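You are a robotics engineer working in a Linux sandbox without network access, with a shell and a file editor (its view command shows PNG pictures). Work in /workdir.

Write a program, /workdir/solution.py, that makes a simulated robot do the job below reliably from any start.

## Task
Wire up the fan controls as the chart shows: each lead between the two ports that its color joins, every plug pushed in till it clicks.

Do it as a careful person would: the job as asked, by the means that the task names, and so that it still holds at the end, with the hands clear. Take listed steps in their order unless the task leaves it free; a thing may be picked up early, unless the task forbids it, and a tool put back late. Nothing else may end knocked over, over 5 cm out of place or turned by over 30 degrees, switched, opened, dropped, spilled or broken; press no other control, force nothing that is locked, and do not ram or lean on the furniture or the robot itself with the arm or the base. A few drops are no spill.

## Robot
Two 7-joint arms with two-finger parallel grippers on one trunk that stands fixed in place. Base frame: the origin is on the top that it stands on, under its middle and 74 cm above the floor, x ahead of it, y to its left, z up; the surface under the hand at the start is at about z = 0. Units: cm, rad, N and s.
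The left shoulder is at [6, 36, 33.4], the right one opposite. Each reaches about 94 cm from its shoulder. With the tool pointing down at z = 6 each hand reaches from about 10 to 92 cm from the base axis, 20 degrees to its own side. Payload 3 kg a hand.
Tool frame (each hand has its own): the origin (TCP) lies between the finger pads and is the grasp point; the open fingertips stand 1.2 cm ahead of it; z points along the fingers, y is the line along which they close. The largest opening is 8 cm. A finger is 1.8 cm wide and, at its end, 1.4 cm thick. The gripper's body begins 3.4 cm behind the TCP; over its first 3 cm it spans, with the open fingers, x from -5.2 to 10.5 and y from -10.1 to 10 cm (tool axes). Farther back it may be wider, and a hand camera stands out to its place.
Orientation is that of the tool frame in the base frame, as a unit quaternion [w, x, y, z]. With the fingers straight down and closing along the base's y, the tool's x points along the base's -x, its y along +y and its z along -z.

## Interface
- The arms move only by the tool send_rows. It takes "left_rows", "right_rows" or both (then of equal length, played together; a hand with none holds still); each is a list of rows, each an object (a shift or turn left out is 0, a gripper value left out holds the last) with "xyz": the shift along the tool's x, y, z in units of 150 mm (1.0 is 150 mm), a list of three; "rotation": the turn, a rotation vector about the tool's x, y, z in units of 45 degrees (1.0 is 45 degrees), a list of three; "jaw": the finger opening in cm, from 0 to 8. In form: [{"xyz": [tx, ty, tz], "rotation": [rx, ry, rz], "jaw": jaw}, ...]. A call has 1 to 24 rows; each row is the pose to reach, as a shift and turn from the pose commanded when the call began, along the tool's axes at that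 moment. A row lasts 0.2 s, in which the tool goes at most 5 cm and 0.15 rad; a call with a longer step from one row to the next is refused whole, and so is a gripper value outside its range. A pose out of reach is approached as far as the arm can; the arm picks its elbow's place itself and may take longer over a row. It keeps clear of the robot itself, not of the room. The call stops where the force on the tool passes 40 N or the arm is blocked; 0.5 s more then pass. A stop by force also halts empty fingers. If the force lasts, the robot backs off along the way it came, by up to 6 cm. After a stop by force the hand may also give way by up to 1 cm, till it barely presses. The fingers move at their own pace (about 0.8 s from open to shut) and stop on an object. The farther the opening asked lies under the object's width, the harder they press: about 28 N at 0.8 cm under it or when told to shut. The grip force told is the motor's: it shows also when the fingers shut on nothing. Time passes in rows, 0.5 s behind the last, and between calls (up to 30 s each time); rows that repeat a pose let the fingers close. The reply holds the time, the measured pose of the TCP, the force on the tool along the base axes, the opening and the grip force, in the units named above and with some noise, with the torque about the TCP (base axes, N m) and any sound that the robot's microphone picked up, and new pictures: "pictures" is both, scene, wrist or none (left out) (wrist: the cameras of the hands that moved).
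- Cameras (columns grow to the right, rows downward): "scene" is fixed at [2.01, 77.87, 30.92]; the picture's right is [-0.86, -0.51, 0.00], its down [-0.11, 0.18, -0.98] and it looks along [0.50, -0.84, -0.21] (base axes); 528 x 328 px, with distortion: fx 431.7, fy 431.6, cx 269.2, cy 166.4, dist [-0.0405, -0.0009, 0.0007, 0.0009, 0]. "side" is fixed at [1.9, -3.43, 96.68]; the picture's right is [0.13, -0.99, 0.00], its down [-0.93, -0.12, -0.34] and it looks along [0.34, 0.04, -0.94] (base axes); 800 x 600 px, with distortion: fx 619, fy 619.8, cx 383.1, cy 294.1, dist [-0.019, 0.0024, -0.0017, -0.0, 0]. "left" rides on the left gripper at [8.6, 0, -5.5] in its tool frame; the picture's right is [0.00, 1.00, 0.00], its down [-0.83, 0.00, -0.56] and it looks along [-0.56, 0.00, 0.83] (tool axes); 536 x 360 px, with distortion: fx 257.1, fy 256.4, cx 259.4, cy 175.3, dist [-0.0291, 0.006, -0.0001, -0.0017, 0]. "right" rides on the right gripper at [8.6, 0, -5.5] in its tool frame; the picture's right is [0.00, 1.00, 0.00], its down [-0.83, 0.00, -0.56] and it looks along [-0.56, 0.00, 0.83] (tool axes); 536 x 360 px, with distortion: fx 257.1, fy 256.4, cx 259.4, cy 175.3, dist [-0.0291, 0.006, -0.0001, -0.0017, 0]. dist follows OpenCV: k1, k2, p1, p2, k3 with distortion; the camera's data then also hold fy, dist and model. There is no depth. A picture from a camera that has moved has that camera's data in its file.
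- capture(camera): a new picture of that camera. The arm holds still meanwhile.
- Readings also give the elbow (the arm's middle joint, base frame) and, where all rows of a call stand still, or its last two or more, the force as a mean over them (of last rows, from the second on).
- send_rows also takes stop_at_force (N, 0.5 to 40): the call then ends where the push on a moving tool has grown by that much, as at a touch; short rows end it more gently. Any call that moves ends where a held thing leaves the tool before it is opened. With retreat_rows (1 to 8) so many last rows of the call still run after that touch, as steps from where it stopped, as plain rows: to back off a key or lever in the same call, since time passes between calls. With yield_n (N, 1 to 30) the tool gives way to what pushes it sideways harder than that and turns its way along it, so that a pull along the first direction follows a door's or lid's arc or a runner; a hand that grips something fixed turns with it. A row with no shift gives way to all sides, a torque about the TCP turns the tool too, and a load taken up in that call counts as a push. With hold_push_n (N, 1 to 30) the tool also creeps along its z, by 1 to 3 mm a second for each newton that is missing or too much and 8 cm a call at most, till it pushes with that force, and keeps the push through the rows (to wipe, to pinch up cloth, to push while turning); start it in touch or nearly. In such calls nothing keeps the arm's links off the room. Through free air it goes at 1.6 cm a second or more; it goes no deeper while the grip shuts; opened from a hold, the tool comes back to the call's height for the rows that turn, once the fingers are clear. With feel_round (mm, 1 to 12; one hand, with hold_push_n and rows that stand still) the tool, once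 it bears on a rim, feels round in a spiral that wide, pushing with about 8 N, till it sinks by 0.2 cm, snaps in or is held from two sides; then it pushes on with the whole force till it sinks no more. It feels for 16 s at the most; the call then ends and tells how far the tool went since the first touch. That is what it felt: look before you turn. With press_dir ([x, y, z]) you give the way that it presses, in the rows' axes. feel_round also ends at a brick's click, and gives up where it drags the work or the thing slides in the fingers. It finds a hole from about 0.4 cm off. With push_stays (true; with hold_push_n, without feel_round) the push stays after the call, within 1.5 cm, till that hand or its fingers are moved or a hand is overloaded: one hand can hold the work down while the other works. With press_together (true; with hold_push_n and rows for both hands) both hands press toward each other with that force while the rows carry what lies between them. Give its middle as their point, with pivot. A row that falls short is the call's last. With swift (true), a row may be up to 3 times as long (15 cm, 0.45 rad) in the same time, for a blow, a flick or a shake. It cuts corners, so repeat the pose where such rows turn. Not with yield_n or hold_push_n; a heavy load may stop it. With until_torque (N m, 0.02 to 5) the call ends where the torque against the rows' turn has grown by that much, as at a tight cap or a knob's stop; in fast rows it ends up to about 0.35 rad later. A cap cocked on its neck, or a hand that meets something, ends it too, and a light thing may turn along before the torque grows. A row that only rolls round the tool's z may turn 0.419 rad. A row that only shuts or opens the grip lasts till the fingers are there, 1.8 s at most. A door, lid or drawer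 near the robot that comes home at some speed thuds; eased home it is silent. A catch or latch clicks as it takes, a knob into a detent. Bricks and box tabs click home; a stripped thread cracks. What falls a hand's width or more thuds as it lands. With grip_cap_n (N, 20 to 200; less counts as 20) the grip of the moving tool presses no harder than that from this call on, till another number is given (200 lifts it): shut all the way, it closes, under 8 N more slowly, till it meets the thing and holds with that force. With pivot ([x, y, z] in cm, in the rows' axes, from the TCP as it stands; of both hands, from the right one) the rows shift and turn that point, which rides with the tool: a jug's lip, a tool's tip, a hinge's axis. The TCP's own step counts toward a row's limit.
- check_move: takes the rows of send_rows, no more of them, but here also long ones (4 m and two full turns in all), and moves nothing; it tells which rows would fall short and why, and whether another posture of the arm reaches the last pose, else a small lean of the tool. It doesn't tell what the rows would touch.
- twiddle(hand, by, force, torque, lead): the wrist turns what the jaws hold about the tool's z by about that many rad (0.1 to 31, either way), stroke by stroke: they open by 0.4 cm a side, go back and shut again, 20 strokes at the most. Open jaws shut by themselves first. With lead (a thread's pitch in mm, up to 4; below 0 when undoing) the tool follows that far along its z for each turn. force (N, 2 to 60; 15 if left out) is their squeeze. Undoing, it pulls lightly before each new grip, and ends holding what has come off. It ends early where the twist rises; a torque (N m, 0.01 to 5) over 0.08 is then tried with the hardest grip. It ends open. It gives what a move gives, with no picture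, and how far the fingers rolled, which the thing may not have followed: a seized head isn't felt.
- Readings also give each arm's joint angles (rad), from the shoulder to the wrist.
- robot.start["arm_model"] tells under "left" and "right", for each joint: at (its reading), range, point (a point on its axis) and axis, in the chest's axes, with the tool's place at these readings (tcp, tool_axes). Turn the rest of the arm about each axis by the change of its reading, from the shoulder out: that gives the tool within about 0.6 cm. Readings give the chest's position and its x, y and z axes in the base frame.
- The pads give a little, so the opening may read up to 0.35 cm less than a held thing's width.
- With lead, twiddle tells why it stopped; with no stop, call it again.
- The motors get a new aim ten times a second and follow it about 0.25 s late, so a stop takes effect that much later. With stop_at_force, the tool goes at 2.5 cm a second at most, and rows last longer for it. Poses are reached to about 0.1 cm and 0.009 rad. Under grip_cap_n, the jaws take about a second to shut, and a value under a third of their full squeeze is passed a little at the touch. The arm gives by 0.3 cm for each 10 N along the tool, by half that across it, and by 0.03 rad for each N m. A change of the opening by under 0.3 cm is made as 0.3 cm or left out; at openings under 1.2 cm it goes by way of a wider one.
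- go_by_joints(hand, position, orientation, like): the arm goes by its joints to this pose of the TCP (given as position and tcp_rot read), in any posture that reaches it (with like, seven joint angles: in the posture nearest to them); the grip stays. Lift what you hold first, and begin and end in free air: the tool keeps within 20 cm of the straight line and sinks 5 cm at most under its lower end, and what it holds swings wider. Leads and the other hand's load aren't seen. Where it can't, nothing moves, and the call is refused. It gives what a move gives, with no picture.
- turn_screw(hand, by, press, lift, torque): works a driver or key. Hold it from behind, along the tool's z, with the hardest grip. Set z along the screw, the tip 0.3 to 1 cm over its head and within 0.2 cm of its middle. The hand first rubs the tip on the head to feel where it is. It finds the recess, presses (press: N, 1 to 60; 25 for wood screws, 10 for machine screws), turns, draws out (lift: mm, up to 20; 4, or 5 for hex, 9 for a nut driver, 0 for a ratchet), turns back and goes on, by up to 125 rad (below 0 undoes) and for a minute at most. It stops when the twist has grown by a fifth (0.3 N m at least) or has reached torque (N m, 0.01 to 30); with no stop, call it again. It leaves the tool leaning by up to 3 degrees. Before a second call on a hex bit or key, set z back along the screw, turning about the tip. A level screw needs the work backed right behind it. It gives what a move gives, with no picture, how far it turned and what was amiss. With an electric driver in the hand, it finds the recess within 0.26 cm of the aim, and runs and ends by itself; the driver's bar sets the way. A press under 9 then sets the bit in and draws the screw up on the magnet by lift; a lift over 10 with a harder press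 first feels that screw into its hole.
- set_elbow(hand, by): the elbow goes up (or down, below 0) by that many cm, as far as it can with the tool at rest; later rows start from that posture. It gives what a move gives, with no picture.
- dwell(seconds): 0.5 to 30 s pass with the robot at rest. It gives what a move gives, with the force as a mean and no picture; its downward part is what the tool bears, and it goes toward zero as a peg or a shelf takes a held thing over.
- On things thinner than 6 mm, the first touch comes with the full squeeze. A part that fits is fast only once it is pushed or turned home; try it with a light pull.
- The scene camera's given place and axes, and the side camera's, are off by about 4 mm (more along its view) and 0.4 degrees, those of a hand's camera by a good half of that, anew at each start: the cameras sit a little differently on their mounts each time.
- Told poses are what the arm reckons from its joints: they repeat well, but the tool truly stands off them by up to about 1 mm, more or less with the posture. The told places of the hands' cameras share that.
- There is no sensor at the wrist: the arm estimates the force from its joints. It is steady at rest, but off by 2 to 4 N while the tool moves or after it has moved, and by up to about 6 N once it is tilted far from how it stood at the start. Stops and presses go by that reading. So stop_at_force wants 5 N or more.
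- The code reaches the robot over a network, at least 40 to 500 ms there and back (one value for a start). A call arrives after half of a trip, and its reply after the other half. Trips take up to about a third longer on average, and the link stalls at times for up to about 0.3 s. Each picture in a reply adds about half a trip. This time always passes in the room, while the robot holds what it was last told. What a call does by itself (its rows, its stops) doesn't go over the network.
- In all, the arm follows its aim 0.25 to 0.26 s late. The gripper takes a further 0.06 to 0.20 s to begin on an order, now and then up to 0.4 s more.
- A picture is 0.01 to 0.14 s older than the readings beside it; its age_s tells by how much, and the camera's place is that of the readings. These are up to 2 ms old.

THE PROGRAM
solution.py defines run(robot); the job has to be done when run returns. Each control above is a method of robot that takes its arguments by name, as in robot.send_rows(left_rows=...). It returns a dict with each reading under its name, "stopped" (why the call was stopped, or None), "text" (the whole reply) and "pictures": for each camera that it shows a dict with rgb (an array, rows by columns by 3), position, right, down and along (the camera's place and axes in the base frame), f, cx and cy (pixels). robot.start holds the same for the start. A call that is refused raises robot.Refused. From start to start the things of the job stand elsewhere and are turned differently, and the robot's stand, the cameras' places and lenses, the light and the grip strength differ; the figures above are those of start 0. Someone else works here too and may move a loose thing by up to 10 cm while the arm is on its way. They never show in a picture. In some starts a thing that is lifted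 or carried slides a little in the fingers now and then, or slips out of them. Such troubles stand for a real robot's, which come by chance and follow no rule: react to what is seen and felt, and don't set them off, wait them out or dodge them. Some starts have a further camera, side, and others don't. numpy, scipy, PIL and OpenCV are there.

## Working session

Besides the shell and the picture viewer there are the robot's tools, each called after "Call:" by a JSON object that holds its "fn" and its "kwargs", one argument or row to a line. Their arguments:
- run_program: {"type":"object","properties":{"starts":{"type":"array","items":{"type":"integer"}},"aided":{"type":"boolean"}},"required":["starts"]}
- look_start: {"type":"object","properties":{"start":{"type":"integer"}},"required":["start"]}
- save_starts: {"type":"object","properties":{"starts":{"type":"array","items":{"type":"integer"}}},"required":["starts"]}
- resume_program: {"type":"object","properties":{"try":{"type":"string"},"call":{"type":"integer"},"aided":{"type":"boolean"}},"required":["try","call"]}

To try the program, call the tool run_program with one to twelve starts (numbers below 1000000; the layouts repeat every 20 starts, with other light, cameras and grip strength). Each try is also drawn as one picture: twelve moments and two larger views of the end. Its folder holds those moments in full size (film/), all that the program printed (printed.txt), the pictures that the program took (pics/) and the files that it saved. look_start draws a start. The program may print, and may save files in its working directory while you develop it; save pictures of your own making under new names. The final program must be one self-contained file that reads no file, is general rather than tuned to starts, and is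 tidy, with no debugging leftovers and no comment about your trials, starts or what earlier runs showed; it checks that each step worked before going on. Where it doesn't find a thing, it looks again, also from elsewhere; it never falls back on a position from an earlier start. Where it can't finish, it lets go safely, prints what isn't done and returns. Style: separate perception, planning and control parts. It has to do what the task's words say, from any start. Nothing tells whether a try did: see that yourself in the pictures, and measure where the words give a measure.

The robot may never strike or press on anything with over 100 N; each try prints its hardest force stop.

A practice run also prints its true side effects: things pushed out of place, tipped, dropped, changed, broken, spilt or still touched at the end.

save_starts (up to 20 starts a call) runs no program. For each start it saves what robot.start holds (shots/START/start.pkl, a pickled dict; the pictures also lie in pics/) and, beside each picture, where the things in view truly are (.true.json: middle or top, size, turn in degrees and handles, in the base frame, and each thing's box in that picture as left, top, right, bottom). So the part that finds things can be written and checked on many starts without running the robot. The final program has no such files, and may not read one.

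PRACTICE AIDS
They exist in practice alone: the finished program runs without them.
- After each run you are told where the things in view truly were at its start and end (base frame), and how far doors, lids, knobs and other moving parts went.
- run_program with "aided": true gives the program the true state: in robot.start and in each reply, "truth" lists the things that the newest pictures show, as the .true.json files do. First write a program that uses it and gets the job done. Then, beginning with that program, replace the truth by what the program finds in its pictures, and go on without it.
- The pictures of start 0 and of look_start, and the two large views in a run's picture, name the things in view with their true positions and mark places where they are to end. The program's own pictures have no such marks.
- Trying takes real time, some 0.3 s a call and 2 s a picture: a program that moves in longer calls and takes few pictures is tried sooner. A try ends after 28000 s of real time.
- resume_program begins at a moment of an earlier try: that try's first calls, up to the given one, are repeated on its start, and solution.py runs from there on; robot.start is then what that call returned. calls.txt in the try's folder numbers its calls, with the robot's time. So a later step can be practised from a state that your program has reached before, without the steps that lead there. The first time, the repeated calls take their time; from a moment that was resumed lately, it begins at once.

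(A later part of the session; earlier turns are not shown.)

```bash
cd /workdir && cat src/10_perception.py
```

```text
# ----------------------------------------------------------------------------
# Perception
# ----------------------------------------------------------------------------

# Log colour ratios (red to green, blue to yellow) with the table's taken as zero:
# for each colour, the background nearest to it and the colour itself.
NEUTRAL = np.array([-0.08, 0.27])
HUES = {"red": ((0, 0), (1.0, -0.4)), "green": ((0, 0), (-0.92, 0.07)),
        "yellow": ((0, 0), (0.06, -1.1)), "blue": (NEUTRAL, (-0.55, 1.19))}
PAD_CORNER = np.array([0.75, 3.67, 1.2])    # an open finger pad's inner corner, in the tool's frame


class View:
    """One picture of a hand camera, freed of distortion."""

    def __init__(self, picture, tool_position, tool_axes, opening, table_tint=None):
        self.origin = np.array(picture["position"], float)
        self.axes = np.column_stack([picture["right"], picture["down"], picture["along"]])
        self.focal = picture["f"]
        self.lens = np.array([[picture["f"], 0, picture["cx"]],
                              [0, picture.get("fy", picture["f"]), picture["cy"]], [0, 0, 1]])
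        rgb = cv2.undistort(np.asarray(picture["rgb"], np.float32), self.lens,
                            np.array(picture.get("dist", np.zeros(5)), float))
        self.shape = rgb.shape[:2]
        self.soft = cv2.GaussianBlur(np.sqrt(np.maximum(rgb, 0)), (0, 0), 0.7)
        self.value = rgb.max(axis=2) + 4
        logs = np.log(cv2.GaussianBlur(rgb, (0, 0), 0.6) + 4)
        self.tint = np.dstack([logs[..., 0] - logs[..., 1], logs[..., 2] - logs[..., :2].mean(2)])
        self.tool_position, self.tool_axes = tool_position, tool_axes
        self.clear = self._beside_fingers(opening)
        self.table_tint = self._table_tint() if table_tint is None else table_tint
        self.tint -= self.table_tint
        self._shares = {}

    def remount(self, mount):
        """Correct the told place of the camera by a shift and a turn along its own axes."""
        self.origin = self.origin + self.axes @ mount[:3]
        self.axes = self.axes @ Rotation.from_rotvec(mount[3:]).as_matrix()

    def in_tool_frame(self):
        view = copy(self)
        view.origin = (self.origin - self.tool_position) @ self.tool_axes
        view.axes = self.tool_axes.T @ self.axes
        view._shares = {}
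        return view

    def with_fingers(self):
        view = copy(self)
        view.clear = np.ones(self.shape, bool)
        return view

    def _beside_fingers(self, opening):
        fingers = np.zeros(self.shape, bool)
        for side in (-1, 1):
            tip = grid((-1.0, 1.0), side * (opening / 2 + np.array([-0.3, 1.6])), (-0.8, 1.45))
            root = grid((-1.3, 1.3), side * (opening / 2 + np.array([0.2, 3.2])), (-4.2,))
            for part in (tip, np.vstack([tip[::2], root])):
                fingers |= self.outline(self.tool_position + part @ self.tool_axes.T, 3)
        return ~fingers

    def _table_tint(self):
        tints = self.sample(self.tint, grid(np.arange(31, 50), np.arange(-20, 36), (0,)))
        return np.nanmedian(tints, axis=0)

    def depth(self, points):
        return (points - self.origin) @ self.axes[:, 2]

    def pixels(self, points):
        local = (points - self.origin) @ self.axes @ self.lens.T
        return local[..., :2] / np.maximum(local[..., 2:], 0.05)

    def ray(self, pixel):
        return unit(self.axes @ np.linalg.solve(self.lens, [pixel[0], pixel[1], 1]))

    def at_height(self, pixel, height):
        ray = self.ray(pixel)
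        return self.origin + np.multiply.outer((height - self.origin[2]) / min(ray[2], -0.05), ray)

    def outline(self, points, grow=0):
        """The pixels that the points' convex hull covers."""
        mask = np.zeros(self.shape, np.uint8)
        hull = cv2.convexHull(np.clip(self.pixels(points), -2e4, 2e4).round().astype(np.int32))
        cv2.fillConvexPoly(mask, hull, 1)
        return cv2.dilate(mask, np.ones((2 * grow + 1,) * 2, np.uint8)) > 0

    def sample(self, image, points):
        """The image's values where the points show; NaN where they don't."""
        pixels = self.pixels(points).astype(np.float32).reshape(-1, 2)
        rows = -(-len(pixels) // 1000)
        where = np.resize(pixels, (rows * 1000, 2)).reshape(rows, 1000, 2)
        known = np.where(self.clear.reshape(self.shape + (1,) * (image.ndim - 2)), image, np.nan)
        values = cv2.remap(known.astype(np.float32), where, None, cv2.INTER_LINEAR,
                           borderValue=(np.nan,) * 4)
        values = values.reshape((-1,) + image.shape[2:])[:len(pixels)]
        return values.reshape(points.shape[:-1] + image.shape[2:])

    def hide(self, points, grow=2):
        self.clear = self.clear & ~self.outline(points, grow)

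    def share(self, colour):
        """For each pixel, how much of it has that colour, from 0 to 1."""
        if colour not in self._shares:
            self._shares[colour] = self._black() if colour == "black" else self._hue(colour)
        return self._shares[colour]

    def _hue(self, colour):
        ground, hue = np.array(HUES[colour], np.float32)
        offset, way = self.tint - ground, unit(hue - ground)
        along, aside = offset @ way, np.abs(offset @ [-way[1], way[0]])
        amount = np.clip((along / np.linalg.norm(hue - ground) - 0.16) / 0.44, 0, 1)
        return (amount * np.clip((0.12 + 0.75 * along - aside) / 0.15, 0, 1)).astype(np.float32)

    def _black(self):
        size = int(2.8 * self.focal / max(self.origin[2] - 2, 8)) | 1
        kernel = cv2.getStructuringElement(cv2.MORPH_ELLIPSE, (size, size))
        ground = cv2.morphologyEx(cv2.GaussianBlur(self.value, (0, 0), 1), cv2.MORPH_CLOSE, kernel)
        return self.darkness(ground)

    def darkness(self, ground):
        grey = np.clip((0.55 - np.linalg.norm(self.tint - NEUTRAL, axis=2)) / 0.2, 0, 1)
        return (np.clip((0.85 - self.value / ground) / 0.4, 0, 1) * grey).astype(np.float32)


def mean_known(values, axis=0, fill=0.0):
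    known = np.isfinite(values)
    count = known.sum(axis=axis)
    return np.where(count > 0, np.where(known, values, 0).sum(axis=axis) / np.maximum(count, 1), fill)


def ring_score(view, points):
    """How well a gold ring round a dark hole shows at each of the points."""
    def circle(image, radius):
        offsets = np.array([radius * heading(a) for a in np.arange(12) * np.pi / 6])
        return view.sample(image, points[..., None, :] + offsets)

    gold = np.clip(-view.tint[..., 1], -0.25, 0.6)
    light = np.log(view.value)
    ring = np.sort(circle(gold, 0.58) - circle(gold, 1.12), axis=-1)[..., :9].mean(axis=-1)
    hole = np.median(circle(light, 0.58), axis=-1) - circle(light, 0.12).mean(axis=-1)
    return np.clip(ring / 0.6, 0, 1) * np.clip(0.3 + hole, 0, 1.3)


def find_ring(views, near, reach=1.0):
    """The middle of the port's ring near that point, and how well it shows."""
    for step in (reach / 5, reach / 20):
        offsets = np.arange(-5, 6) * step
        points = near + grid(offsets, offsets, (0,))
        scores = mean_known(np.array([ring_score(view, points) for view in views]))
        weights = np.maximum(scores - 0.85 * scores.max(), 0) + 1e-9
        near = weights @ points / weights.sum()
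    return near, scores.max()


def find_hole(view, near):
    """The middle of a port's hole, seen between the fingers from close by; None if it is hidden."""
    view = view.with_fingers()
    ring, score = find_ring([view], near, 0.6)
    offsets = grid(*[np.arange(-0.5, 0.51, 0.04)] * 2, (0,))
    offsets = offsets[np.linalg.norm(offsets, axis=1) < 0.5]
    for _ in range(2):
        light = view.sample(view.value, ring + offsets)
        hole, rim = np.percentile(light, (10, 75))
        dark = np.clip((rim - light) / (rim - hole + 1e-6) - 0.3, 0, 0.5) + 1e-9
        ring = ring + dark @ offsets / dark.sum()
    return ring if score > 0.4 and np.linalg.norm(ring - near) < 0.6 else None


def shows_plug(views, colour, port):
    """Whether a plug of that colour stands in the port; True if no view can tell."""
    points = port + np.outer((1.3, 2.0, 2.6), Z)
    return mean_known(np.ravel([view.sample(view.share(colour), points) for view in views]), fill=1) > 0.35


def find_ports(views):
    """The ten ports in the chart's order, or None."""
    step = 0.25
    xs, ys = np.arange(14, 52, step), np.arange(-44, 44, step)
    points = np.dstack([*np.meshgrid(xs, ys, indexing="ij"), np.full((len(xs), len(ys)), PORT_TOP)])
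    scores = np.nan_to_num([ring_score(view, points) for view in views]).max(axis=0)
    peaks = (scores == ndimage.maximum_filter(scores, 9)) & (scores > 0.3)
    rings = points[peaks][np.argsort(-scores[peaks])[:24]]
    if len(rings) < 7:
        return None

    def near_line(first, second):
        return np.abs(np.cross(rings - first, unit(second - first))[:, 2]) < 0.7

    in_row = max((near_line(a, b) for a, b in product(rings, rings) if a[1] > b[1] + 10),
                 key=np.sum, default=None)
    if in_row is None or in_row.all() or in_row.sum() < 6:
        return None
    slope, offset = np.polyfit(rings[in_row, 1], rings[in_row, 0], 1)
    ys = ys[::-1]
    line = np.column_stack([offset + slope * ys, ys, np.full(len(ys), PORT_TOP)])
    rows = np.round((line[:, 0] - xs[0]) / step).astype(int).clip(0, len(xs) - 1)
    along = ndimage.maximum_filter(scores, (5, 1))[rows, np.arange(len(ys))[::-1]]
    places = arrange_row(ndimage.gaussian_filter1d(along, 1), step)
    ports = np.vstack([line[places], rings[~in_row][0]])
    found = [find_ring(views, port) for port in ports]
    for first, last, _ in BOXES:
        shifts = [found[i][0] - ports[i] for i in range(first, last + 1) if found[i][1] > 0.2]
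        if 2 * len(shifts) <= last - first:
            return None
        ports[first:last + 1] += np.median(shifts, axis=0)
    return ports


def arrange_row(scores, step):
    """The places along the row that suit the boxes' pattern of ports best."""
    best = {place: (score, [place]) for place, score in enumerate(scores)}
    for port in range(1, 9):
        new_box = any(port == first for first, _, _ in BOXES)
        gaps = range(int(6 / step), int(14 / step)) if new_box else [round(PORT_PITCH / step)]
        reached = {}
        for (place, (total, path)), gap in product(best.items(), gaps):
            there = place + gap
            if there < len(scores) and total + scores[there] > reached.get(there, (-1,))[0]:
                reached[there] = (total + scores[there], path + [there])
        best = reached
    return max(best.values())[1]


def pad_corners(views):
    """Where the tips of the open finger pads show: they alone are dark in every picture."""
    light = np.max([view.value / np.median(view.value) for view in views], axis=0)
    corners = []
    for side in (-1, 1):
        left, top = (views[0].in_tool_frame().pixels(PAD_CORNER * (1, side, 1))
                     + (20 * side - 40, -30)).astype(int)
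        patch = cv2.resize(light[top:top + 75, left:left + 80], None, fx=4, fy=4)
        labels, _ = ndimage.label(patch < np.percentile(patch, (8, 75)).mean())
        rows, columns = np.nonzero(labels == np.bincount(labels[labels > 0]).argmax())
        inner = columns.min() if side > 0 else columns.max() + 1
        corners.append((left + inner / 4 - 0.5, top + rows.min() / 4 - 0.5))
    return np.array(corners)


def calibrate(views, ports):
    """How the camera truly sits on its mount, and the ports.

    The pictures show the ports' rings from several sides, and the open fingers.
    """
    own, corners = views[0].in_tool_frame(), pad_corners(views)
    sights = []
    for view, (index, port) in product(views, enumerate(ports)):
        ring, score = find_ring([view], port, 1.2)
        if score > 0.45:
            sights.append((view, index, view.pixels(ring)))
    box_of = [box for box, (first, last, _) in enumerate(BOXES) for _ in range(first, last + 1)]

    def shifted(values):
        return ports + np.pad(values[6:].reshape(-1, 2), ((0, 0), (0, 1)))

    def misfit(values):
        turn, places = Rotation.from_rotvec(values[3:6]).as_matrix(), shifted(values)
        errors = [values[:3] / 0.2, values[3:6] / rad(0.3), values[6:]]
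        errors += [(places - ports)[i + 1, :2] / 0.1 - (places - ports)[i, :2] / 0.1
                   for i in range(len(ports) - 1) if box_of[i] == box_of[i + 1]]
        marks = [(view, places[index], pixel, 0.07) for view, index, pixel in sights]
        marks += [(own, PAD_CORNER * (1, side, 1), pixel, 0.02) for side, pixel in zip((-1, 1), corners)]
        for view, point, pixel, slack in marks:
            local = ((point - view.origin) @ view.axes - values[:3]) @ turn @ view.lens.T
            errors.append((local[:2] / local[2] - pixel) / np.hypot(0.4, slack * view.focal / local[2]))
        return np.concatenate(errors)

    values = least_squares(misfit, np.zeros(6 + 2 * len(ports)), loss="soft_l1", x_scale="jac").x
    return values[:6], shifted(values)


def find_chart(views, near=None):
    """Where the chart stands, from the outline of its pale board; None if it doesn't show."""
    edge, rise = np.linspace(-20, 20, 17), np.linspace(1, 15, 8)
    inside = np.vstack([grid(edge, (0.35,)), grid((-20.65, 20.65), rise), grid(edge[::2], (3.5, 22))])
    sides = grid((-21.35, 21.35), rise)
    before = grid((-0.35, -1.2), edge, (-0.25,))
    pales = [np.clip(1.6 - np.linalg.norm(view.tint - NEUTRAL * 0.9, axis=2) / 0.15, 0, 1)
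             for view in views]
    origin = Chart(np.zeros(3), 0.0)
    marks = np.vstack([origin.face(*inside.T), origin.face(*sides.T), before])
    signs = np.where(np.arange(len(marks)) < len(inside), 1, -1)

    def best_of(guesses, blur):
        turns = Rotation.from_rotvec(np.outer(guesses[:, 2], Z)).as_matrix()
        points = marks @ turns.transpose(0, 2, 1) + (guesses * [1, 1, 0] + 0.25 * Z)[:, None]
        seen = mean_known(np.array([view.sample(cv2.GaussianBlur(pale, (0, 0), blur), points)
                                    for view, pale in zip(views, pales)]), fill=0.5)
        scores = ((2 * seen - 1) * signs).mean(axis=1)
        return guesses[scores.argmax()], scores.max()

    if near is None:
        guess, _ = best_of(grid(np.arange(41, 60, 1.2), np.arange(-20, 28, 1.5),
                                rad(np.arange(-18, 19, 3))), 4)
    else:
        guess = np.array([*near.foot[:2], near.yaw])
    for scale, blur in ((1, 2), (0.35, 1), (0.12, 1)):
        steps = np.arange(-3, 4) * scale
        guess, score = best_of(guess + grid(0.5 * steps, 0.7 * steps, rad(steps)), blur)
    return Chart(np.array([guess[0], guess[1], 0.25]), guess[2]) if score > 0.45 else None


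def read_chart(view, chart):
    """The colour of the line that ends at each port, or None.

    A scan across the board that cuts nine lines gives the row's ports from left to
    right. The line that has only one end in the row leads to the lamp.
    """
    step = 0.1
    lefts = np.arange(CHART_HALF_WIDTH - 0.5, 0.5 - CHART_HALF_WIDTH, -step)
    readings = []
    for up in np.arange(5, CHART_LENGTH - 5, 0.25):
        points = chart.face(lefts[:, None], up + np.linspace(-0.7, 0.7, 5))
        shares = np.array([view.sample(view.share(colour), points).min(axis=1) for colour in COLOURS])
        if np.isnan(shares).any():
            continue
        runs = ndimage.find_objects(ndimage.label(shares.max(axis=0) > 0.5)[0])
        row = [COLOURS[shares[:, run].sum(axis=1).argmax()] for run, in runs
               if (run.stop - run.start) * step > 0.35]
        single = [colour for colour in COLOURS if row.count(colour) == 1]
        if len(row) == 9 and len(single) == 1 and max(map(row.count, COLOURS)) == 2:
            readings.append(tuple(row + single))
    return max(readings, key=readings.count) if len(readings) >= 3 else None


RIM = np.array([(np.cos(a), np.sin(a)) for a in np.arange(16) * np.pi / 8])
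# A plug's parts, each as two rims (place along the axis, radius): body, boot, cable.
PLUG_PARTS = (((PLUG_HALF, PLUG_RADIUS), (-PLUG_HALF, PLUG_RADIUS)),
              ((-PLUG_HALF, 0.38), (-PLUG_HALF - BOOT, 0.27)),
              ((-PLUG_HALF, CABLE_RADIUS), (-PLUG_HALF - BOOT - 2, CABLE_RADIUS)))


def silhouette(view, centre, axis, pixels, parts=PLUG_PARTS):
    """How far, in pixels, each of these pixels lies outside a plug's outline."""
    rim = RIM @ across(axis)
    outside = np.full(len(pixels), np.inf)
    for part in parts:
        points = np.vstack([centre + along * axis + radius * rim for along, radius in part])
        corners = view.pixels(points)
        hull = corners[cv2.convexHull(corners.astype(np.float32), returnPoints=False)[:, 0]]
        edges = np.roll(hull, -1, axis=0) - hull
        normals = edges[:, ::-1] * [1, -1] / (np.linalg.norm(edges, axis=1)[:, None] + 1e-9)
        outside = np.minimum(outside, (pixels @ normals.T - (hull * normals).sum(axis=1)).max(axis=1))
    return outside


def fit_plug(views, guess, trust=(0.02, 0.02, 0.3, 0.05, 0.6), rounds=(0.3, 0.0)):
    """The plug near the guess whose outline suits the pictures best.

    trust weighs a shift along x, y and z and the two turns against the pictures.
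    """
    plug = guess
    for blur in rounds:
        patches = [patch for view in views if (patch := plug_patch(view, plug, blur))]
        if not patches:
            return Plug(guess.colour, guess.centre, guess.axis)
        tilts = np.array(across(guess.axis))

        def pose(change):
            return guess.centre + change[:3], unit(guess.axis + change[3:] @ tilts)

        def covers(change):
            return np.concatenate([np.clip(0.5 - silhouette(view, *pose(change), pixels) / soft, 0, 1)
                                   for view, pixels, _, soft, _ in patches])

        seen = np.concatenate([patch[2] for patch in patches])
        weight = np.concatenate([np.full(len(patch[2]), patch[4]) for patch in patches])
        start = np.concatenate([plug.centre - guess.centre, tilts @ plug.axis / (plug.axis @ guess.axis)])
        change = least_squares(
            lambda change: np.concatenate([weight * (covers(change - 1) - seen), trust * (change - 1)]),
            start + 1, diff_step=5e-3, max_nfev=10, xtol=2e-3, ftol=1e-3).x - 1
        cover = covers(change)
        plug = Plug(guess.colour, *pose(change))
        plug.match = weight**2 @ np.minimum(cover, seen) / (weight**2 @ np.maximum(cover, seen) + 0.05)
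    return plug


def plug_patch(view, plug, blur):
    """The pixels round a plug: view, places, colour shares, edge width and weight."""
    if view.depth(plug.centre) < 4:
        return None
    scale = view.focal / view.depth(plug.centre)
    reach = PLUG_HALF + BOOT + 0.3 + blur
    rim = RIM @ across(plug.axis) * (PLUG_RADIUS + 0.4 + blur)
    near = view.outline(plug.centre + np.vstack([rim + reach * plug.axis, rim - reach * plug.axis]))
    stride = max(1, round(scale / 12))
    rows, columns = np.nonzero((near & view.clear)[::stride, ::stride])
    rows, columns = rows * stride, columns * stride
    if len(rows) * stride**2 < 2 * scale**2:
        return None
    share = view.share(plug.colour)
    if blur:
        share = cv2.GaussianBlur(share, (0, 0), 0.6 * blur * scale)
    return (view, np.column_stack([columns, rows]).astype(float), share[rows, columns],
            2.0 + 1.8 * blur * scale, stride / scale)


def thick_blobs(view, colour):
    """The patches of that colour that are as thick as a plug: middle and long way, in pixels."""
    thickness = cv2.distanceTransform((view.share(colour) > 0.5).astype(np.uint8), cv2.DIST_L2, 5)
    scale = view.focal / view.origin[2]
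    labels, _ = ndimage.label((thickness > 0.43 * scale) & view.clear, np.ones((3, 3)))
    for label, box in enumerate(ndimage.find_objects(labels), 1):
        pixels = (np.argwhere(labels[box] == label) + [box[0].start, box[1].start])[:, ::-1]
        if 0.15 * scale**2 < len(pixels) < 5 * scale**2:
            middle = pixels.mean(axis=0)
            yield middle, np.linalg.svd(pixels - middle, full_matrices=False)[2][0]


def find_plugs(views, colour, skip=()):
    """The plugs of that colour, the clearest first, but for those near the points in skip."""
    heights = np.arange(PLUG_RADIUS, 14, 0.25)
    blurred = [cv2.GaussianBlur(view.share(colour), (0, 0), 0.3 * view.focal / view.origin[2])
               for view in views]
    guesses = []
    for view in views:
        for middle, way in thick_blobs(view, colour):
            line = view.at_height(middle, heights)
            support = np.array([other.sample(share, line) for other, share in zip(views, blurred)])
            scores = (np.nan_to_num(support, nan=0.6) - 0.6).sum(axis=0) - 0.015 * heights
            best = scores.argmax()
            axis = unit(view.at_height(middle + way, heights[best]) - line[best])
            guesses.append((scores[best], Plug(colour, line[best], axis)))
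    plugs, tried = [], list(skip)
    for score, guess in sorted(guesses, key=lambda entry: -entry[0])[:10]:
        if score < 0.1 or any(np.linalg.norm(guess.centre - point) < 1.3 for point in tried):
            continue
        axes = [guess.axis, -guess.axis] + [-Z] * int(guess.centre[2] > 1.6)
        plug = max((fit_plug(views, Plug(colour, guess.centre, axis)) for axis in axes),
                   key=lambda plug: plug.match)
        if plug.match > 0.58 and all(np.linalg.norm(plug.centre - point) > 1.1 for point in tried):
            plugs.append(plug)
            tried.append(plug.centre)
    return sorted(plugs, key=lambda plug: -plug.match)


def settled(plug):
    """The plug resting on the table, flat or on its pin, if the pictures allow that."""
    dips = rad(np.arange(0, 41))
    heights = PLUG_RADIUS * np.cos(dips) + PLUG_HALF * np.sin(dips)
    misfits = (((dips - np.arcsin(-plug.axis[2])) / rad(5))**2
               + (np.maximum(plug.centre[2] - heights, -0.15) / 0.15)**2 - 1.5 * (dips == 0))
    best = misfits.argmin()
    if misfits[best] > 4 and plug.centre[2] > heights[best]:
        return plug
    axis = np.cos(dips[best]) * unit(plug.axis * (1, 1, 0)) - np.sin(dips[best]) * Z
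    return Plug(plug.colour, np.append(plug.centre[:2], heights[best]), axis, plug.match)


def refit(views, plug):
    """The plug as these views show it, beginning with the first: where it was thought, or flat."""
    guesses = [plug]
    if abs(plug.axis[2]) > 0.1 or abs(plug.centre[2] - PLUG_RADIUS) > 0.25:
        below = views[0].at_height(views[0].pixels(plug.centre), PLUG_RADIUS)
        guesses.append(Plug(plug.colour, below, unit(plug.axis * (1, 1, 0) + 1e-6 * X)))
    return max((fit_plug(views, guess) for guess in guesses), key=lambda fit: fit.match)


def find_held(views, guess):
    """The plug between the fingers, in the tool's frame, from the edges of its two rims.

    The views differ in their background, so only the plug's edges show in all of them.
    """
    views = [view.in_tool_frame().with_fingers() for view in views]
    front, flank = np.linspace(-65, 65, 13), np.linspace(70, 140, 8)
    angles = rad(np.concatenate([front, -flank, np.linspace(-55, 55, 9), flank]))[:, None]
    in_front = np.arange(len(angles))[:, None] < len(front)
    along, radius = np.where(in_front, 1.25, -PLUG_HALF), np.where(in_front, 0.55, 0.62)
    weights = np.where(in_front, 0.4 / len(front), 0.6 / (len(angles) - len(front)))[:, 0]
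    ways = np.array([guess.axis, Y, np.cross(Y, guess.axis)])

    def best_of(changes):
        slants = guess.slant + changes[:, 3]
        axes = np.column_stack([-np.sin(slants), 0 * slants, np.cos(slants)])
        centres = guess.centre + changes[:, :3] @ ways + 0.5 * (axes - guess.axis)
        outward = np.cos(angles) * np.cross(axes, Y)[:, None] + np.sin(angles) * Y
        rims = centres[:, None] + along * axes[:, None] + radius * outward
        steps = np.nan_to_num([np.linalg.norm(view.sample(view.soft, rims + 0.045 * outward)
                                              - view.sample(view.soft, rims - 0.045 * outward), axis=-1)
                               for view in views])
        matches = (steps / (steps + 1)).prod(axis=0) ** (1 / len(views)) @ weights
        beyond = (rims + 0.15 * outward)[:, 3:len(front) - 3]
        spill = np.min([view.sample(view.share(guess.colour), beyond) for view in views], axis=0)
        doubts = (0.02 * np.linalg.norm(changes / (0.3, 0.1, 0.15, rad(6)), axis=1)
                  + 0.15 * mean_known(spill, axis=1) + (slants < rad(60)))
        best = (matches - doubts).argmax()
        return changes[best], Plug(guess.colour, centres[best], axes[best], matches[best])

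    change, _ = best_of(grid((-0.4, 0, 0.4), (-0.04, 0.04), np.arange(-0.8, 0.81, 0.04),
                             rad(np.arange(-20, 41, 1.2))))
    fine = np.arange(-3, 4)
    return best_of(change + grid(0.1 * fine, 0.025 * fine, 0.02 * fine, rad(0.5 * fine)))[1]


def shows_whole(views, first, second):
    """Whether the lead between two loose plugs shows in one piece: nothing lies across it."""
    step, corner = 0.12, np.minimum(first.centre, second.centre)[:2] - 12
    far = np.maximum(first.centre, second.centre)[:2] + 12
    xs, ys = (np.arange(low, high, step) for low, high in zip(corner, far))
    points = np.dstack([*np.meshgrid(xs, ys, indexing="ij"), np.full((len(xs), len(ys)), 0.3)])
    shares = mean_known(np.array([view.sample(view.share(first.colour), points) for view in views]))
    labels, _ = ndimage.label(shares > 0.25, np.ones((3, 3)))
    ends = [labels[tuple(((plug.centre[:2] - corner) / step).astype(int))] for plug in (first, second)]
    return ends[0] == ends[1] != 0


def cable_cover(views, points, colours=COLOURS):
    """For each point, how surely a lead of one of these colours lies there."""
    covers = []
    for colour in colours:
        shares = np.array([view.sample(view.share(colour), points) for view in views])
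        least = np.nan_to_num(shares, nan=1.0).min(axis=0)
        covers.append(np.where(np.isfinite(shares).any(axis=0), least, 0))
    return np.max(covers, axis=0)
```

```bash
cd /workdir && cat src/90_debug.py && cat dev/runlib.py dev/tp2.py dev/last.py tmp/sum.py && ls; ls dev; ls tmp | head -50
```

```text
# ---- development only ----
import pickle, time, traceback, builtins
np.set_printoptions(precision=2, suppress=True, linewidth=220)
_LOG = open("dbg.txt", "w"); _J = [None]; _N = [0]; _T = [[]]; _VIEWS = []; _PICS = []
def log(*a):
    builtins.print(f"[{_N[0]}]", *a, file=_LOG, flush=True)
def print(*a):
    log("PRINT", *a)
    if "Trying again" not in a[0]: builtins.print(f"[{_N[0]}]", *a)
class _Robot:
    def __init__(s, r): s._r = r; s.start = r.start; s.Refused = r.Refused
    def __getattr__(s, n):
        def f(**k):
            _N[0] += 1
            rep = getattr(s._r, n)(**k)
            if n == "capture":
                T = rep.get("truth") or []; _T[0] = T if isinstance(T, list) else T["things"]
            elif rep.get("heard") or rep.get("stopped"):
                log("   heard", rep.get("heard"), "stopped", (rep.get("stopped") or "")[:150])
            if "feel_round" in k: log("   feel_round", [l for l in rep["text"].split("\n") if not l.startswith(("left", "right", "time", "chest"))])
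            return rep
        return f
def _true(colour, near):
    T = [t for t in _T[0] if t["name"] == colour + " plug"]
    return min(T, key=lambda t: np.linalg.norm(t["centre"] - near)) if T else None
def _ps(p): return f"{p.colour} {p.centre} yaw {np.degrees(bearing(p.axis)):.0f} dip {np.degrees(np.arcsin(-p.axis[2])):.0f} m {p.match:.2f}"
def _err(p):
    t = _true(p.colour, p.centre)
    return "" if t is None else f" err {p.centre - t['centre']} true dip {90 - t.get('tilt', 0):.0f}"
def _wrap(cls, name, after=None, before=None):
    old = getattr(cls, name)
    def new(self, *a, **k):
        if before: before(self, *a, **k)
        t = time.process_time(); r = old(self, *a, **k)
        if after: after(self, r, time.process_time() - t, *a, **k)
        return r
    setattr(cls, name, new)
_init = View.__init__
def _vinit(self, picture, *a, **k):
    _init(self, picture, *a, **k); self.call = _N[0]
    _PICS.append(dict(call=_N[0], pic={q: v for q, v in picture.items() if q != "rgb"}, args=a, truth=_T[0], hand=_J[0].arm.hand, mount=_J[0].arm.mount))
View.__init__ = _vinit
def _survey(j, r, t, **k):
    log(f"SURVEY {j.arm.hand} t={j.readings['time']:.0f} cpu {t:.1f} filled {sorted(j.scene.filled)} chart {j.scene.chart.foot[:2]} {np.degrees(j.scene.chart.yaw):.1f} views {[v.call for v in j.scene.views]}")
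    for p in j.scene.plugs:
        if not any(o.colour == p.colour and np.linalg.norm(o.centre - p.centre) < 0.6 for o in _VIEWS): log("   ", _ps(p))
    _VIEWS[:] = j.scene.plugs
    log("    seated:", [(t["name"][:3], t["centre"], t.get("tilt")) for t in _T[0] if "plug" in t["name"] and t["centre"][2] > 4.3 and str(t["centre"]) not in _SEEN and not _SEEN.add(str(t["centre"]))])
    want = 10 - len(j.scene.filled)
    if len(j.scene.plugs) != want: log("    MISSING", want - len(j.scene.plugs))
    s = j.scene; _STATES.append(dict(call=_N[0], ports=s.ports, wiring=s.wiring, chart=(s.chart.foot, s.chart.yaw), filled=set(s.filled), plugs=[(p.colour, p.centre, p.axis, p.match) for p in s.plugs], views=[v.call for v in s.views], setbacks=list(s.tried), hand=j.arm.hand, readings={k: v for k, v in j.readings.items() if k.startswith(("left", "right"))}))
_STATES = []; _SEEN = set()
_wrap(Job, "survey", _survey)
_wrap(Job, "next_move", lambda j, m, t: log(f"MOVE cpu {t:.1f}", None if m is None else f"{m.hand} cost {m.cost:.1f} {_ps(m.plug)} -> " + (f"push {m.stroke[1][:2] - m.stroke[0][:2]} {np.degrees(m.stroke[0][3:])}" if m.stroke else f"port {m.port} towards {m.towards} by {m.by}")))
_wrap(Job, "refind", lambda j, p, t, *a: log("   refind", _ps(p), _err(p)))
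def _hold(j, h, t, h0, port):
    a = j.arm; w = Plug(h.colour, a.read("position") + a.axes @ h.centre, a.axes @ h.axis); T = _true(h.colour, w.centre)
    log(f"   hold {h.centre} th {np.degrees(h.slant):.0f} m {h.match:.2f} prior {h0.centre[::2]} {np.degrees(h0.slant):.0f} w {a.read('width')} yl {np.degrees(a.pose[3:]).round()}", f"true {(T['centre'] - a.pose[:3]) @ a.axes} tilt {T.get('tilt', 0)}" if T else "")
_wrap(Job, "look_at_hold", _hold)
_send = Arm.send
def _send2(a, rows, **k):
    f = a.read("force"); r = _send(a, rows, **k)
    if r: log(f"   stop at {a.pose[:3]} {np.degrees(a.pose[3:]).round()} force {f} -> {a.read('force')} guard {k.get('stop_at_force')}")
    return r
Arm.send = _send2
_S = []
def _sent(a, r, t, rows, **k):
    if _S: _S.append((a.pose[2] - _S[0], a.read("force")[2]))
def _pressed(j, r, t, home):
    log(f"   press {r} at {j.arm.pose[:2]} grip {j.arm.read('gripper_force')}:", " ".join(f"{h:.2f}/{f:.0f}" for h, f in _S[1:])); _S.clear()
_wrap(Job, "press", _pressed, lambda j, home: _S.__setitem__(slice(None), [home]))
_wrap(Arm, "send", _sent)
_fh = find_hole
def find_hole(view, near):
    r = _fh(view, near); log("   hole", r if r is None else f"{r[:2]} shift {(r - near)[:2]}"); return r
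_wrap(Job, "learn_camera", lambda j, r, t, v: log("camera", j.arm.hand, j.arm.mount[:3], np.degrees(j.arm.mount[3:]), j.scene.ports[[0, 8, 9], :2].ravel()))
_wrap(Job, "__init__", lambda j, r, t, robot: _J.__setitem__(0, j))
_run = run
def run(robot):
    t = time.time()
    try: _run(_Robot(robot))
    except Exception:
        log(traceback.format_exc()); builtins.print(traceback.format_exc()[-700:])
    j = _J[0]
    pickle.dump(dict(pics=_PICS, states=_STATES, start={k: v if k != "pictures" else {n: dict(position=p["position"]) for n, p in v.items()} for k, v in robot.start.items()}), open("dbg.pkl", "wb"))
    if _T[0]: log("END", [(t["name"][:3], t["centre"]) for t in _T[0] if "plug" in t["name"]])
    builtins.print(f"real {time.time() - t:.0f} s, cpu {time.process_time():.0f} s")
from lib import *
class Run:
    def __init__(s, name):
        s.dir='/workdir/runs/'+name
        s.d=pickle.load(open(s.dir+'/dbg.pkl','rb'))
        files=sorted([f for f in glob.glob(s.dir+'/pics/*.png') if not os.path.basename(f).startswith('000')], key=lambda f:int(os.path.basename(f).split('_')[0]))
        s.pics={}
        for p,f in zip(s.d['pics'],files): p['file']=f; s.pics[p['call']]=p
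        s.states={q['call']:q for q in s.d['states']}
    def bgr(s,c): return cv2.imread(s.pics[c]['file'])
    def view(s,c):
        p=s.pics[c]; v=View(dict(p['pic'],rgb=s.bgr(c)[...,::-1]),*p['args'])
        if p['mount'] is not None: v.remount(p['mount'])
        v.call=c
        return v
    def und(s,c):
        p=s.pics[c]['pic']; K=np.array([[p['f'],0,p['cx']],[0,p['fy'],p['cy']],[0,0,1]])
        return cv2.undistort(s.bgr(c),K,np.array(p['dist'],float))
    def truth(s,c,colour,near):
        T=[t for t in s.pics[c]['truth'] if t['name']==colour+' plug']
        return min(T,key=lambda t:np.linalg.norm(np.array(t['centre'])-near)) if T else None
def mosaic(ims,cols,out='/workdir/tmp/a.png',scale=1):
    ims=[cv2.resize(i,None,fx=scale,fy=scale,interpolation=cv2.INTER_AREA if scale<1 else cv2.INTER_CUBIC) for i in ims]
    h=max(i.shape[0] for i in ims); w=max(i.shape[1] for i in ims)
    rows=(len(ims)+cols-1)//cols; M=np.zeros((rows*h,cols*w,3),np.uint8)
    for k,i in enumerate(ims): M[k//cols*h:k//cols*h+i.shape[0],k%cols*w:k%cols*w+i.shape[1]]=i
    cv2.imwrite(out,M)
def contour(im,mask,col):
    cs,_=cv2.findContours(mask.astype(np.uint8),cv2.RETR_LIST,cv2.CHAIN_APPROX_NONE); cv2.drawContours(im,cs,-1,col,1)
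def label(im,t): cv2.putText(im,str(t),(4,16),cv2.FONT_HERSHEY_SIMPLEX,0.55,(255,0,255),2); return im
def main():
    r=Run(sys.argv[1]); cols=int(sys.argv[2]); sc=float(sys.argv[3])
    mosaic([label(r.bgr(int(c)),c) for c in sys.argv[4:]],cols,scale=sc)
def job_at(r,call,views=True):
    n=int(r.dir.split('start')[1])
    start=r.d.get('start') or pickle.load(open(f'/workdir/shots/{n}/start.pkl','rb'))
    class R: pass
    R.start=start; j=Job(R); st=r.states[call]
    j.readings=dict(start); j.readings.update(st['readings']); j.arm=j.arms[st['hand']]
    j.scene=Scene(st['ports'],st['wiring'],Chart(*st['chart']),set(st['filled']),[Plug(*p) for p in st['plugs']],[],st['setbacks'])
    if views:
        j.scene.views=[r.view(c) for c in st['views']]
        for v in j.scene.views: v.hide(j.scene.chart.corners())
    return j
if __name__=='__main__': main()
from runlib import *
for name in sys.argv[1].split(','):
    r=Run(name)
    for c in ([int(a) for a in sys.argv[2:]] or sorted(r.states)[:1]):
        j=job_at(r,c); t=time.time(); m=j.next_move()
        print(name,c,'%.1fs'%(time.time()-t), m and (m.hand,round(m.cost,1),m.plug.colour,m.plug.centre,m.port,m.towards,m.by,m.stroke and m.stroke[1]-m.stroke[0]))
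from runlib import *
ims=[]
for n in sys.argv[2:]:
    n,_,c=n.partition(':')
    r=Run(f'{sys.argv[1]}_start{n}'); st=r.states[int(c) if c else max(r.states)]
    V=[r.view(c) for c in st['views']]
    k=min(range(len(V)),key=lambda i:np.linalg.norm(V[i].origin[:2]-(35,0)))
    ims.append(label(r.bgr(st['views'][k])[::-1,::-1][0:330,40:500].copy(),f"{n}:{st['call']}"))
mosaic(ims,3)
import sys,re
def summ(run):
    out=[];cur=''
    for l in open(f'/workdir/runs/{run}/dbg.txt'):
        n=l.split(']')[0][1:]
        l=re.sub(r'\s+',' ',l)
        m=re.search(r'MOVE cpu \S+ (\w)\w+ cost (\S+) (\w{3})\w* \[ ?(\S+) (\S+) (\S+) ?\] yaw (\S+) dip (\S+) m \S+ -> (port \d|push)(.*)',l)
        if m:
            out.append(cur); by='b' if 'by [' in m[10] else ''
            cur=f"{n}{m[1].upper()} {m[3]}({float(m[4]):.0f},{float(m[5]):.0f},{m[7]})>{m[9][-1] if 'port' in m[9] else 'push'}{by}"
        elif 'MOVE' in l: out.append(cur); cur=f'{n} none'
        elif 'press False' in l: cur+='x'
        elif 'press True' in l: cur+='!'
        elif 'Trying again' in l: cur+=' <'+l.split('again: ')[1][:46].strip().replace('the ','')+'>'
        elif 'heard' in l and 'snap' not in l and 'heard None' not in l: cur+=' '+l.split('heard ')[1].split(' stopped')[0]
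        elif 'MISSING' in l: cur+=' M'+l.split()[-1]
        elif 'stop at' in l and 'guard None' in l: cur+=f' HARD@{n}'
        elif 'Traceback' in l: cur+=' TRACEBACK'
    print(run,'|'.join(out+[cur]))
for r in sys.argv[2:]: summ(f'{sys.argv[1]}_start{r}')
__pycache__
build.sh
dev
pics
runs
shots
solution.py
src
start0
tmp
base.py
data.py
e1.py
e2.py
e3.py
e4.py
e5.py
e6.py
e7.py
e8.py
geo.py
kin.py
kin2.py
land.py
last.py
lib.py
runlib.py
t1.py
t2.py
tc.py
te.py
th.py
th2.py
th3.py
th4.py
tp.py
tp2.py
tpad.py
tpad2.py
tplan.py
tq.py
tw.py
a.png
b.png
brief.sh
c.py
ed.py
exp1.py
h.txt
insp1.py
m.py
mos.py
r.txt
side0.png
side1.png
side2.png
side3.png
side4.png
src_v14
sum.py
t.py
```

```bash
cd /workdir && python tmp/sum.py 016 0 1 2 3 4 6 7 8 10 11 14 19 | cut -c1-900; cd dev && python last.py 016 0 1 2 3 4 7 10 11 19
```

```text
016_start0 |36R red(45,26,83)>0!|73L red(38,2,-60)>1!|111R blu(35,23,88)>3!|149L blu(33,-13,-80)>4 <there is no room round plug>|163L blu(33,-13,-79)>4!|200L yel(44,-18,-91)>8b HARD@237x <left arm was held up: it fell short>|253R yel(45,-17,-98)>push|269L yel(42,-17,-101)>8!|310L yel(37,-5,50)>push|322R yel(40,-7,34)>7xxxxxxx <plug didn't click>|401L gre(39,-19,-99)>9!|443R gre(37,0,68)>push|459R gre(41,-1,44)>6!|495R bla(49,18,102)>push|507R bla(43,16,121)>2 <right arm was held up: stopped in row 7 (r>|531 none|545 none|559 none
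016_start1 |36L yel(45,-12,-86)>8!|77R yel(37,1,56)>7!|114R red(42,18,86)>0!|153L red(39,4,-45)>1!|189R blu(35,11,104)>3!|228L blu(42,-13,-46)>4!|265L bla(55,-27,-83)>5 <there is no room round plug>|277L bla(55,-27,-85)>5 <there is no room round plug>|289L bla(49,8,100)>push|301R bla(41,5,129)>2!|342 none M1|356 none|370L bla(44,-8,-58)>5 <plug is no longer where it was> M1|389 none
016_start2 |36R blu(35,15,91)>3!|73L blu(34,-20,-65)>4!|111L yel(45,21,90)>push|123R yel(43,21,100)>8x HARD@163!|182R yel(45,-23,4)>7xx!|234L gre(38,-23,-91)>6!|273L gre(38,9,43)>push|285L gre(40,8,33)>push|297R gre(41,6,26)>9!|336R red(43,14,96)>0!|373L red(36,-2,-56)>push|389L red(39,-1,-42)>1 <there is no room round plug>|400L red(39,-1,-42)>1 <there is no room round plug>|411L red(39,-1,-42)>push|425L red(37,-3,-50)>1 <there is no room round plug>|436L red(37,-3,-50)>1 <there is no room round plug> M1|447R red(37,-3,-50)>push|461L red(39,-2,-43)>1!|498L bla(48,11,102)>push|510R bla(43,9,120)>2 <right arm was held up: stopped in row 2 (r>|540L bla(45,11,-76)>2 HARD@543 <left arm was held up: stopped in row 18 (l>|550 none|564 none|578L bla(45,11,-49)>2!|619 none|633 none|647 none
016_start3 |36R blu(34,19,88)>3!|74R yel(52,-25,-70)>8 <plug has turned too far in fingers>|99R yel(56,-30,8)>8!|139R yel(43,-1,62)>7!|176R gre(46,-7,-47)>6b!|212R gre(41,4,66)>9 <fingers came down on something>|226R gre(41,4,66)>9 <fingers came down on something>|240R red(43,21,87)>0!|277R gre(43,4,13)>9x!|322R bla(40,6,91)>2b!|362L bla(38,-6,-31)>5 <there is no room round plug>|375L bla(38,-6,-32)>5 <there is no room round plug>|386L bla(38,-6,-32)>push|400L bla(37,-9,-28)>5!|437 none|451 none|465 none
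016_start4 |36R blu(32,19,94)>3!|73L blu(34,-16,-64)>4!|109L yel(47,-26,-88)>8 <plug has turned too far in fingers>|135R yel(40,-1,55)>7!|172R yel(48,-29,35)>push|186L red(36,25,96)>0b <left arm was held up: it fell short>|211L bla(49,25,90)>push|223R bla(42,24,104)>2!|264L bla(43,-7,-26)>5 <fingers came down on something>|280L bla(44,-8,-26)>5 <fingers came down on something>|294R bla(44,-8,-26)>push|309R bla(45,-5,-6)>5!|345L red(37,25,95)>0b!|389L red(40,16,-51)>1 <fingers came down on something>|403L red(40,16,-51)>1 <fingers came down on something> <left arm was held up: it fell short> <left arm was held up: it fell short> <left arm was held up: it fell short> <left arm was held up: it fell short> <left arm was held up: it fell short> <left arm was held up: it fell short> <left arm was held up: it fell short> <left arm was held up: it fell short> <left arm was held up: it fell short
016_start6 |36R blu(34,22,88)>3!|72R blu(33,-14,-79)>push|84L blu(35,-15,-71)>4!|121R yel(42,30,80)>8x HARD@170!|189R yel(45,-8,21)>7!|225R red(42,17,89)>0!|263L red(35,2,-55)>push|280L red(40,3,-38)>1!|316L gre(34,-21,-102)>push|330L gre(37,-21,-97)>push|342L gre(39,-21,-95)>9!|381L gre(37,-1,67)>push|393R gre(40,-2,55)>6!|430R bla(49,8,84)>push|442R bla(41,8,113)>2b!|481R bla(39,-6,-26)>push|493R bla(42,-1,1)>5!
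016_start7 |36L blu(37,-11,-86)>4!|73R blu(34,25,66)>3!|112R red(40,26,95)>0!|151L red(37,4,-51)>1 <there is no room round plug>|164L red(37,4,-51)>push|178L red(39,5,-37)>1!|213L bla(48,21,97)>push|226R bla(44,21,111)>2!|265L bla(45,-6,-36)>5!|304R yel(44,12,91)>7!|342R gre(37,9,86)>6!|379R gre(47,-24,-23)>push <fingers came down on something>|390R gre(47,-24,-23)>push <fingers came down on something>|401R gre(47,-24,-23)>push <fingers came down on something>|412 none|426 none|440 none
016_start8 |36R blu(35,22,91)>3!|73L blu(35,-14,-60)>4!|110R red(43,19,90)>0!|149L red(39,4,-44)>1!|187L yel(49,-24,-84)>8!|230R yel(39,-2,46)>7!|267L gre(39,-14,-90)>9!|309L gre(37,0,68)>push|321R gre(41,-1,52)>6!|358L bla(53,-24,-81)>5!|397L bla(45,11,9)>2!
016_start10 |36R blu(33,14,89)>3!|73R red(42,14,90)>0!|108L red(39,-3,-61)>1!|146L gre(39,-18,-88)>6b!|184R yel(45,2,98)>7!|221R yel(49,-31,-11)>8 HARD@250!|267R gre(37,6,42)>9!|304R bla(51,12,107)>push|316R bla(43,10,129)>2!|353R bla(39,-14,-37)>push|365L bla(41,-12,-27)>5!|406 none|420 none|434 none
016_start11 |36R blu(33,22,94)>3!|72L blu(35,-14,-56)>4!|110R red(41,23,92)>0!|152L red(38,3,-51)>1!|189L gre(39,-13,-88)>6!|228L gre(35,15,49)>push|240L gre(40,13,31)>push|252R yel(46,13,76)>7!|291L yel(28,-16,156)>8 <plug is no longer where it was> M1|304 none M1|318 none M1|332 none
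016_start14 |36R red(39,21,97)>0!|74L red(35,2,-60)>1!|111R yel(46,-16,-91)>push|127L yel(44,-15,-93)>8!|166R yel(38,-0,35)>7!|205R gre(22,-5,174)>6!|244L gre(46,-26,-41)>push|260R gre(49,-23,-5)>push|274R gre(49,-20,3)>9 <fingers came down on something>|286L blu(34,21,89)>push|303L gre(49,-20,3)>9 <fingers came down on something>|317R blu(40,20,70)>3!|356R blu(33,-15,-80)>push|368R blu(36,-16,-64)>push|380L blu(39,-14,-41)>4!|418L gre(49,-20,4)>9 <fingers came down on something>|432L gre(49,-20,4)>9 <fingers came down on something>|446L bla(50,-17,-90)>push|460R gre(49,-20,4)>push|474R gre(49,-18,14)>9!|510R bla(50,19,91)>push|522R bla(41,19,110)>2b!|560R bla(39,-6,-25)>push|572R bla(42,-0,1)>5!
016_start19 |33L blu(33,-23,-92)>4!|73R blu(36,14,64)>3!|113R red(43,9,95)>0b!|153L red(38,-3,-63)>1!|190L yel(44,-19,-105)>8!|228R yel(35,-10,62)>push|244L gre(41,-28,-93)>9 <plug can't be brought to its port as it is>|263R gre(41,-28,-94)>push|279L gre(38,-27,-105)>9!|321R yel(39,-12,46)>7!|360R bla(50,17,88)>push|372R bla(42,16,118)>2!|410R bla(43,-16,-19)>5!|445 none|459 none|473 none
```

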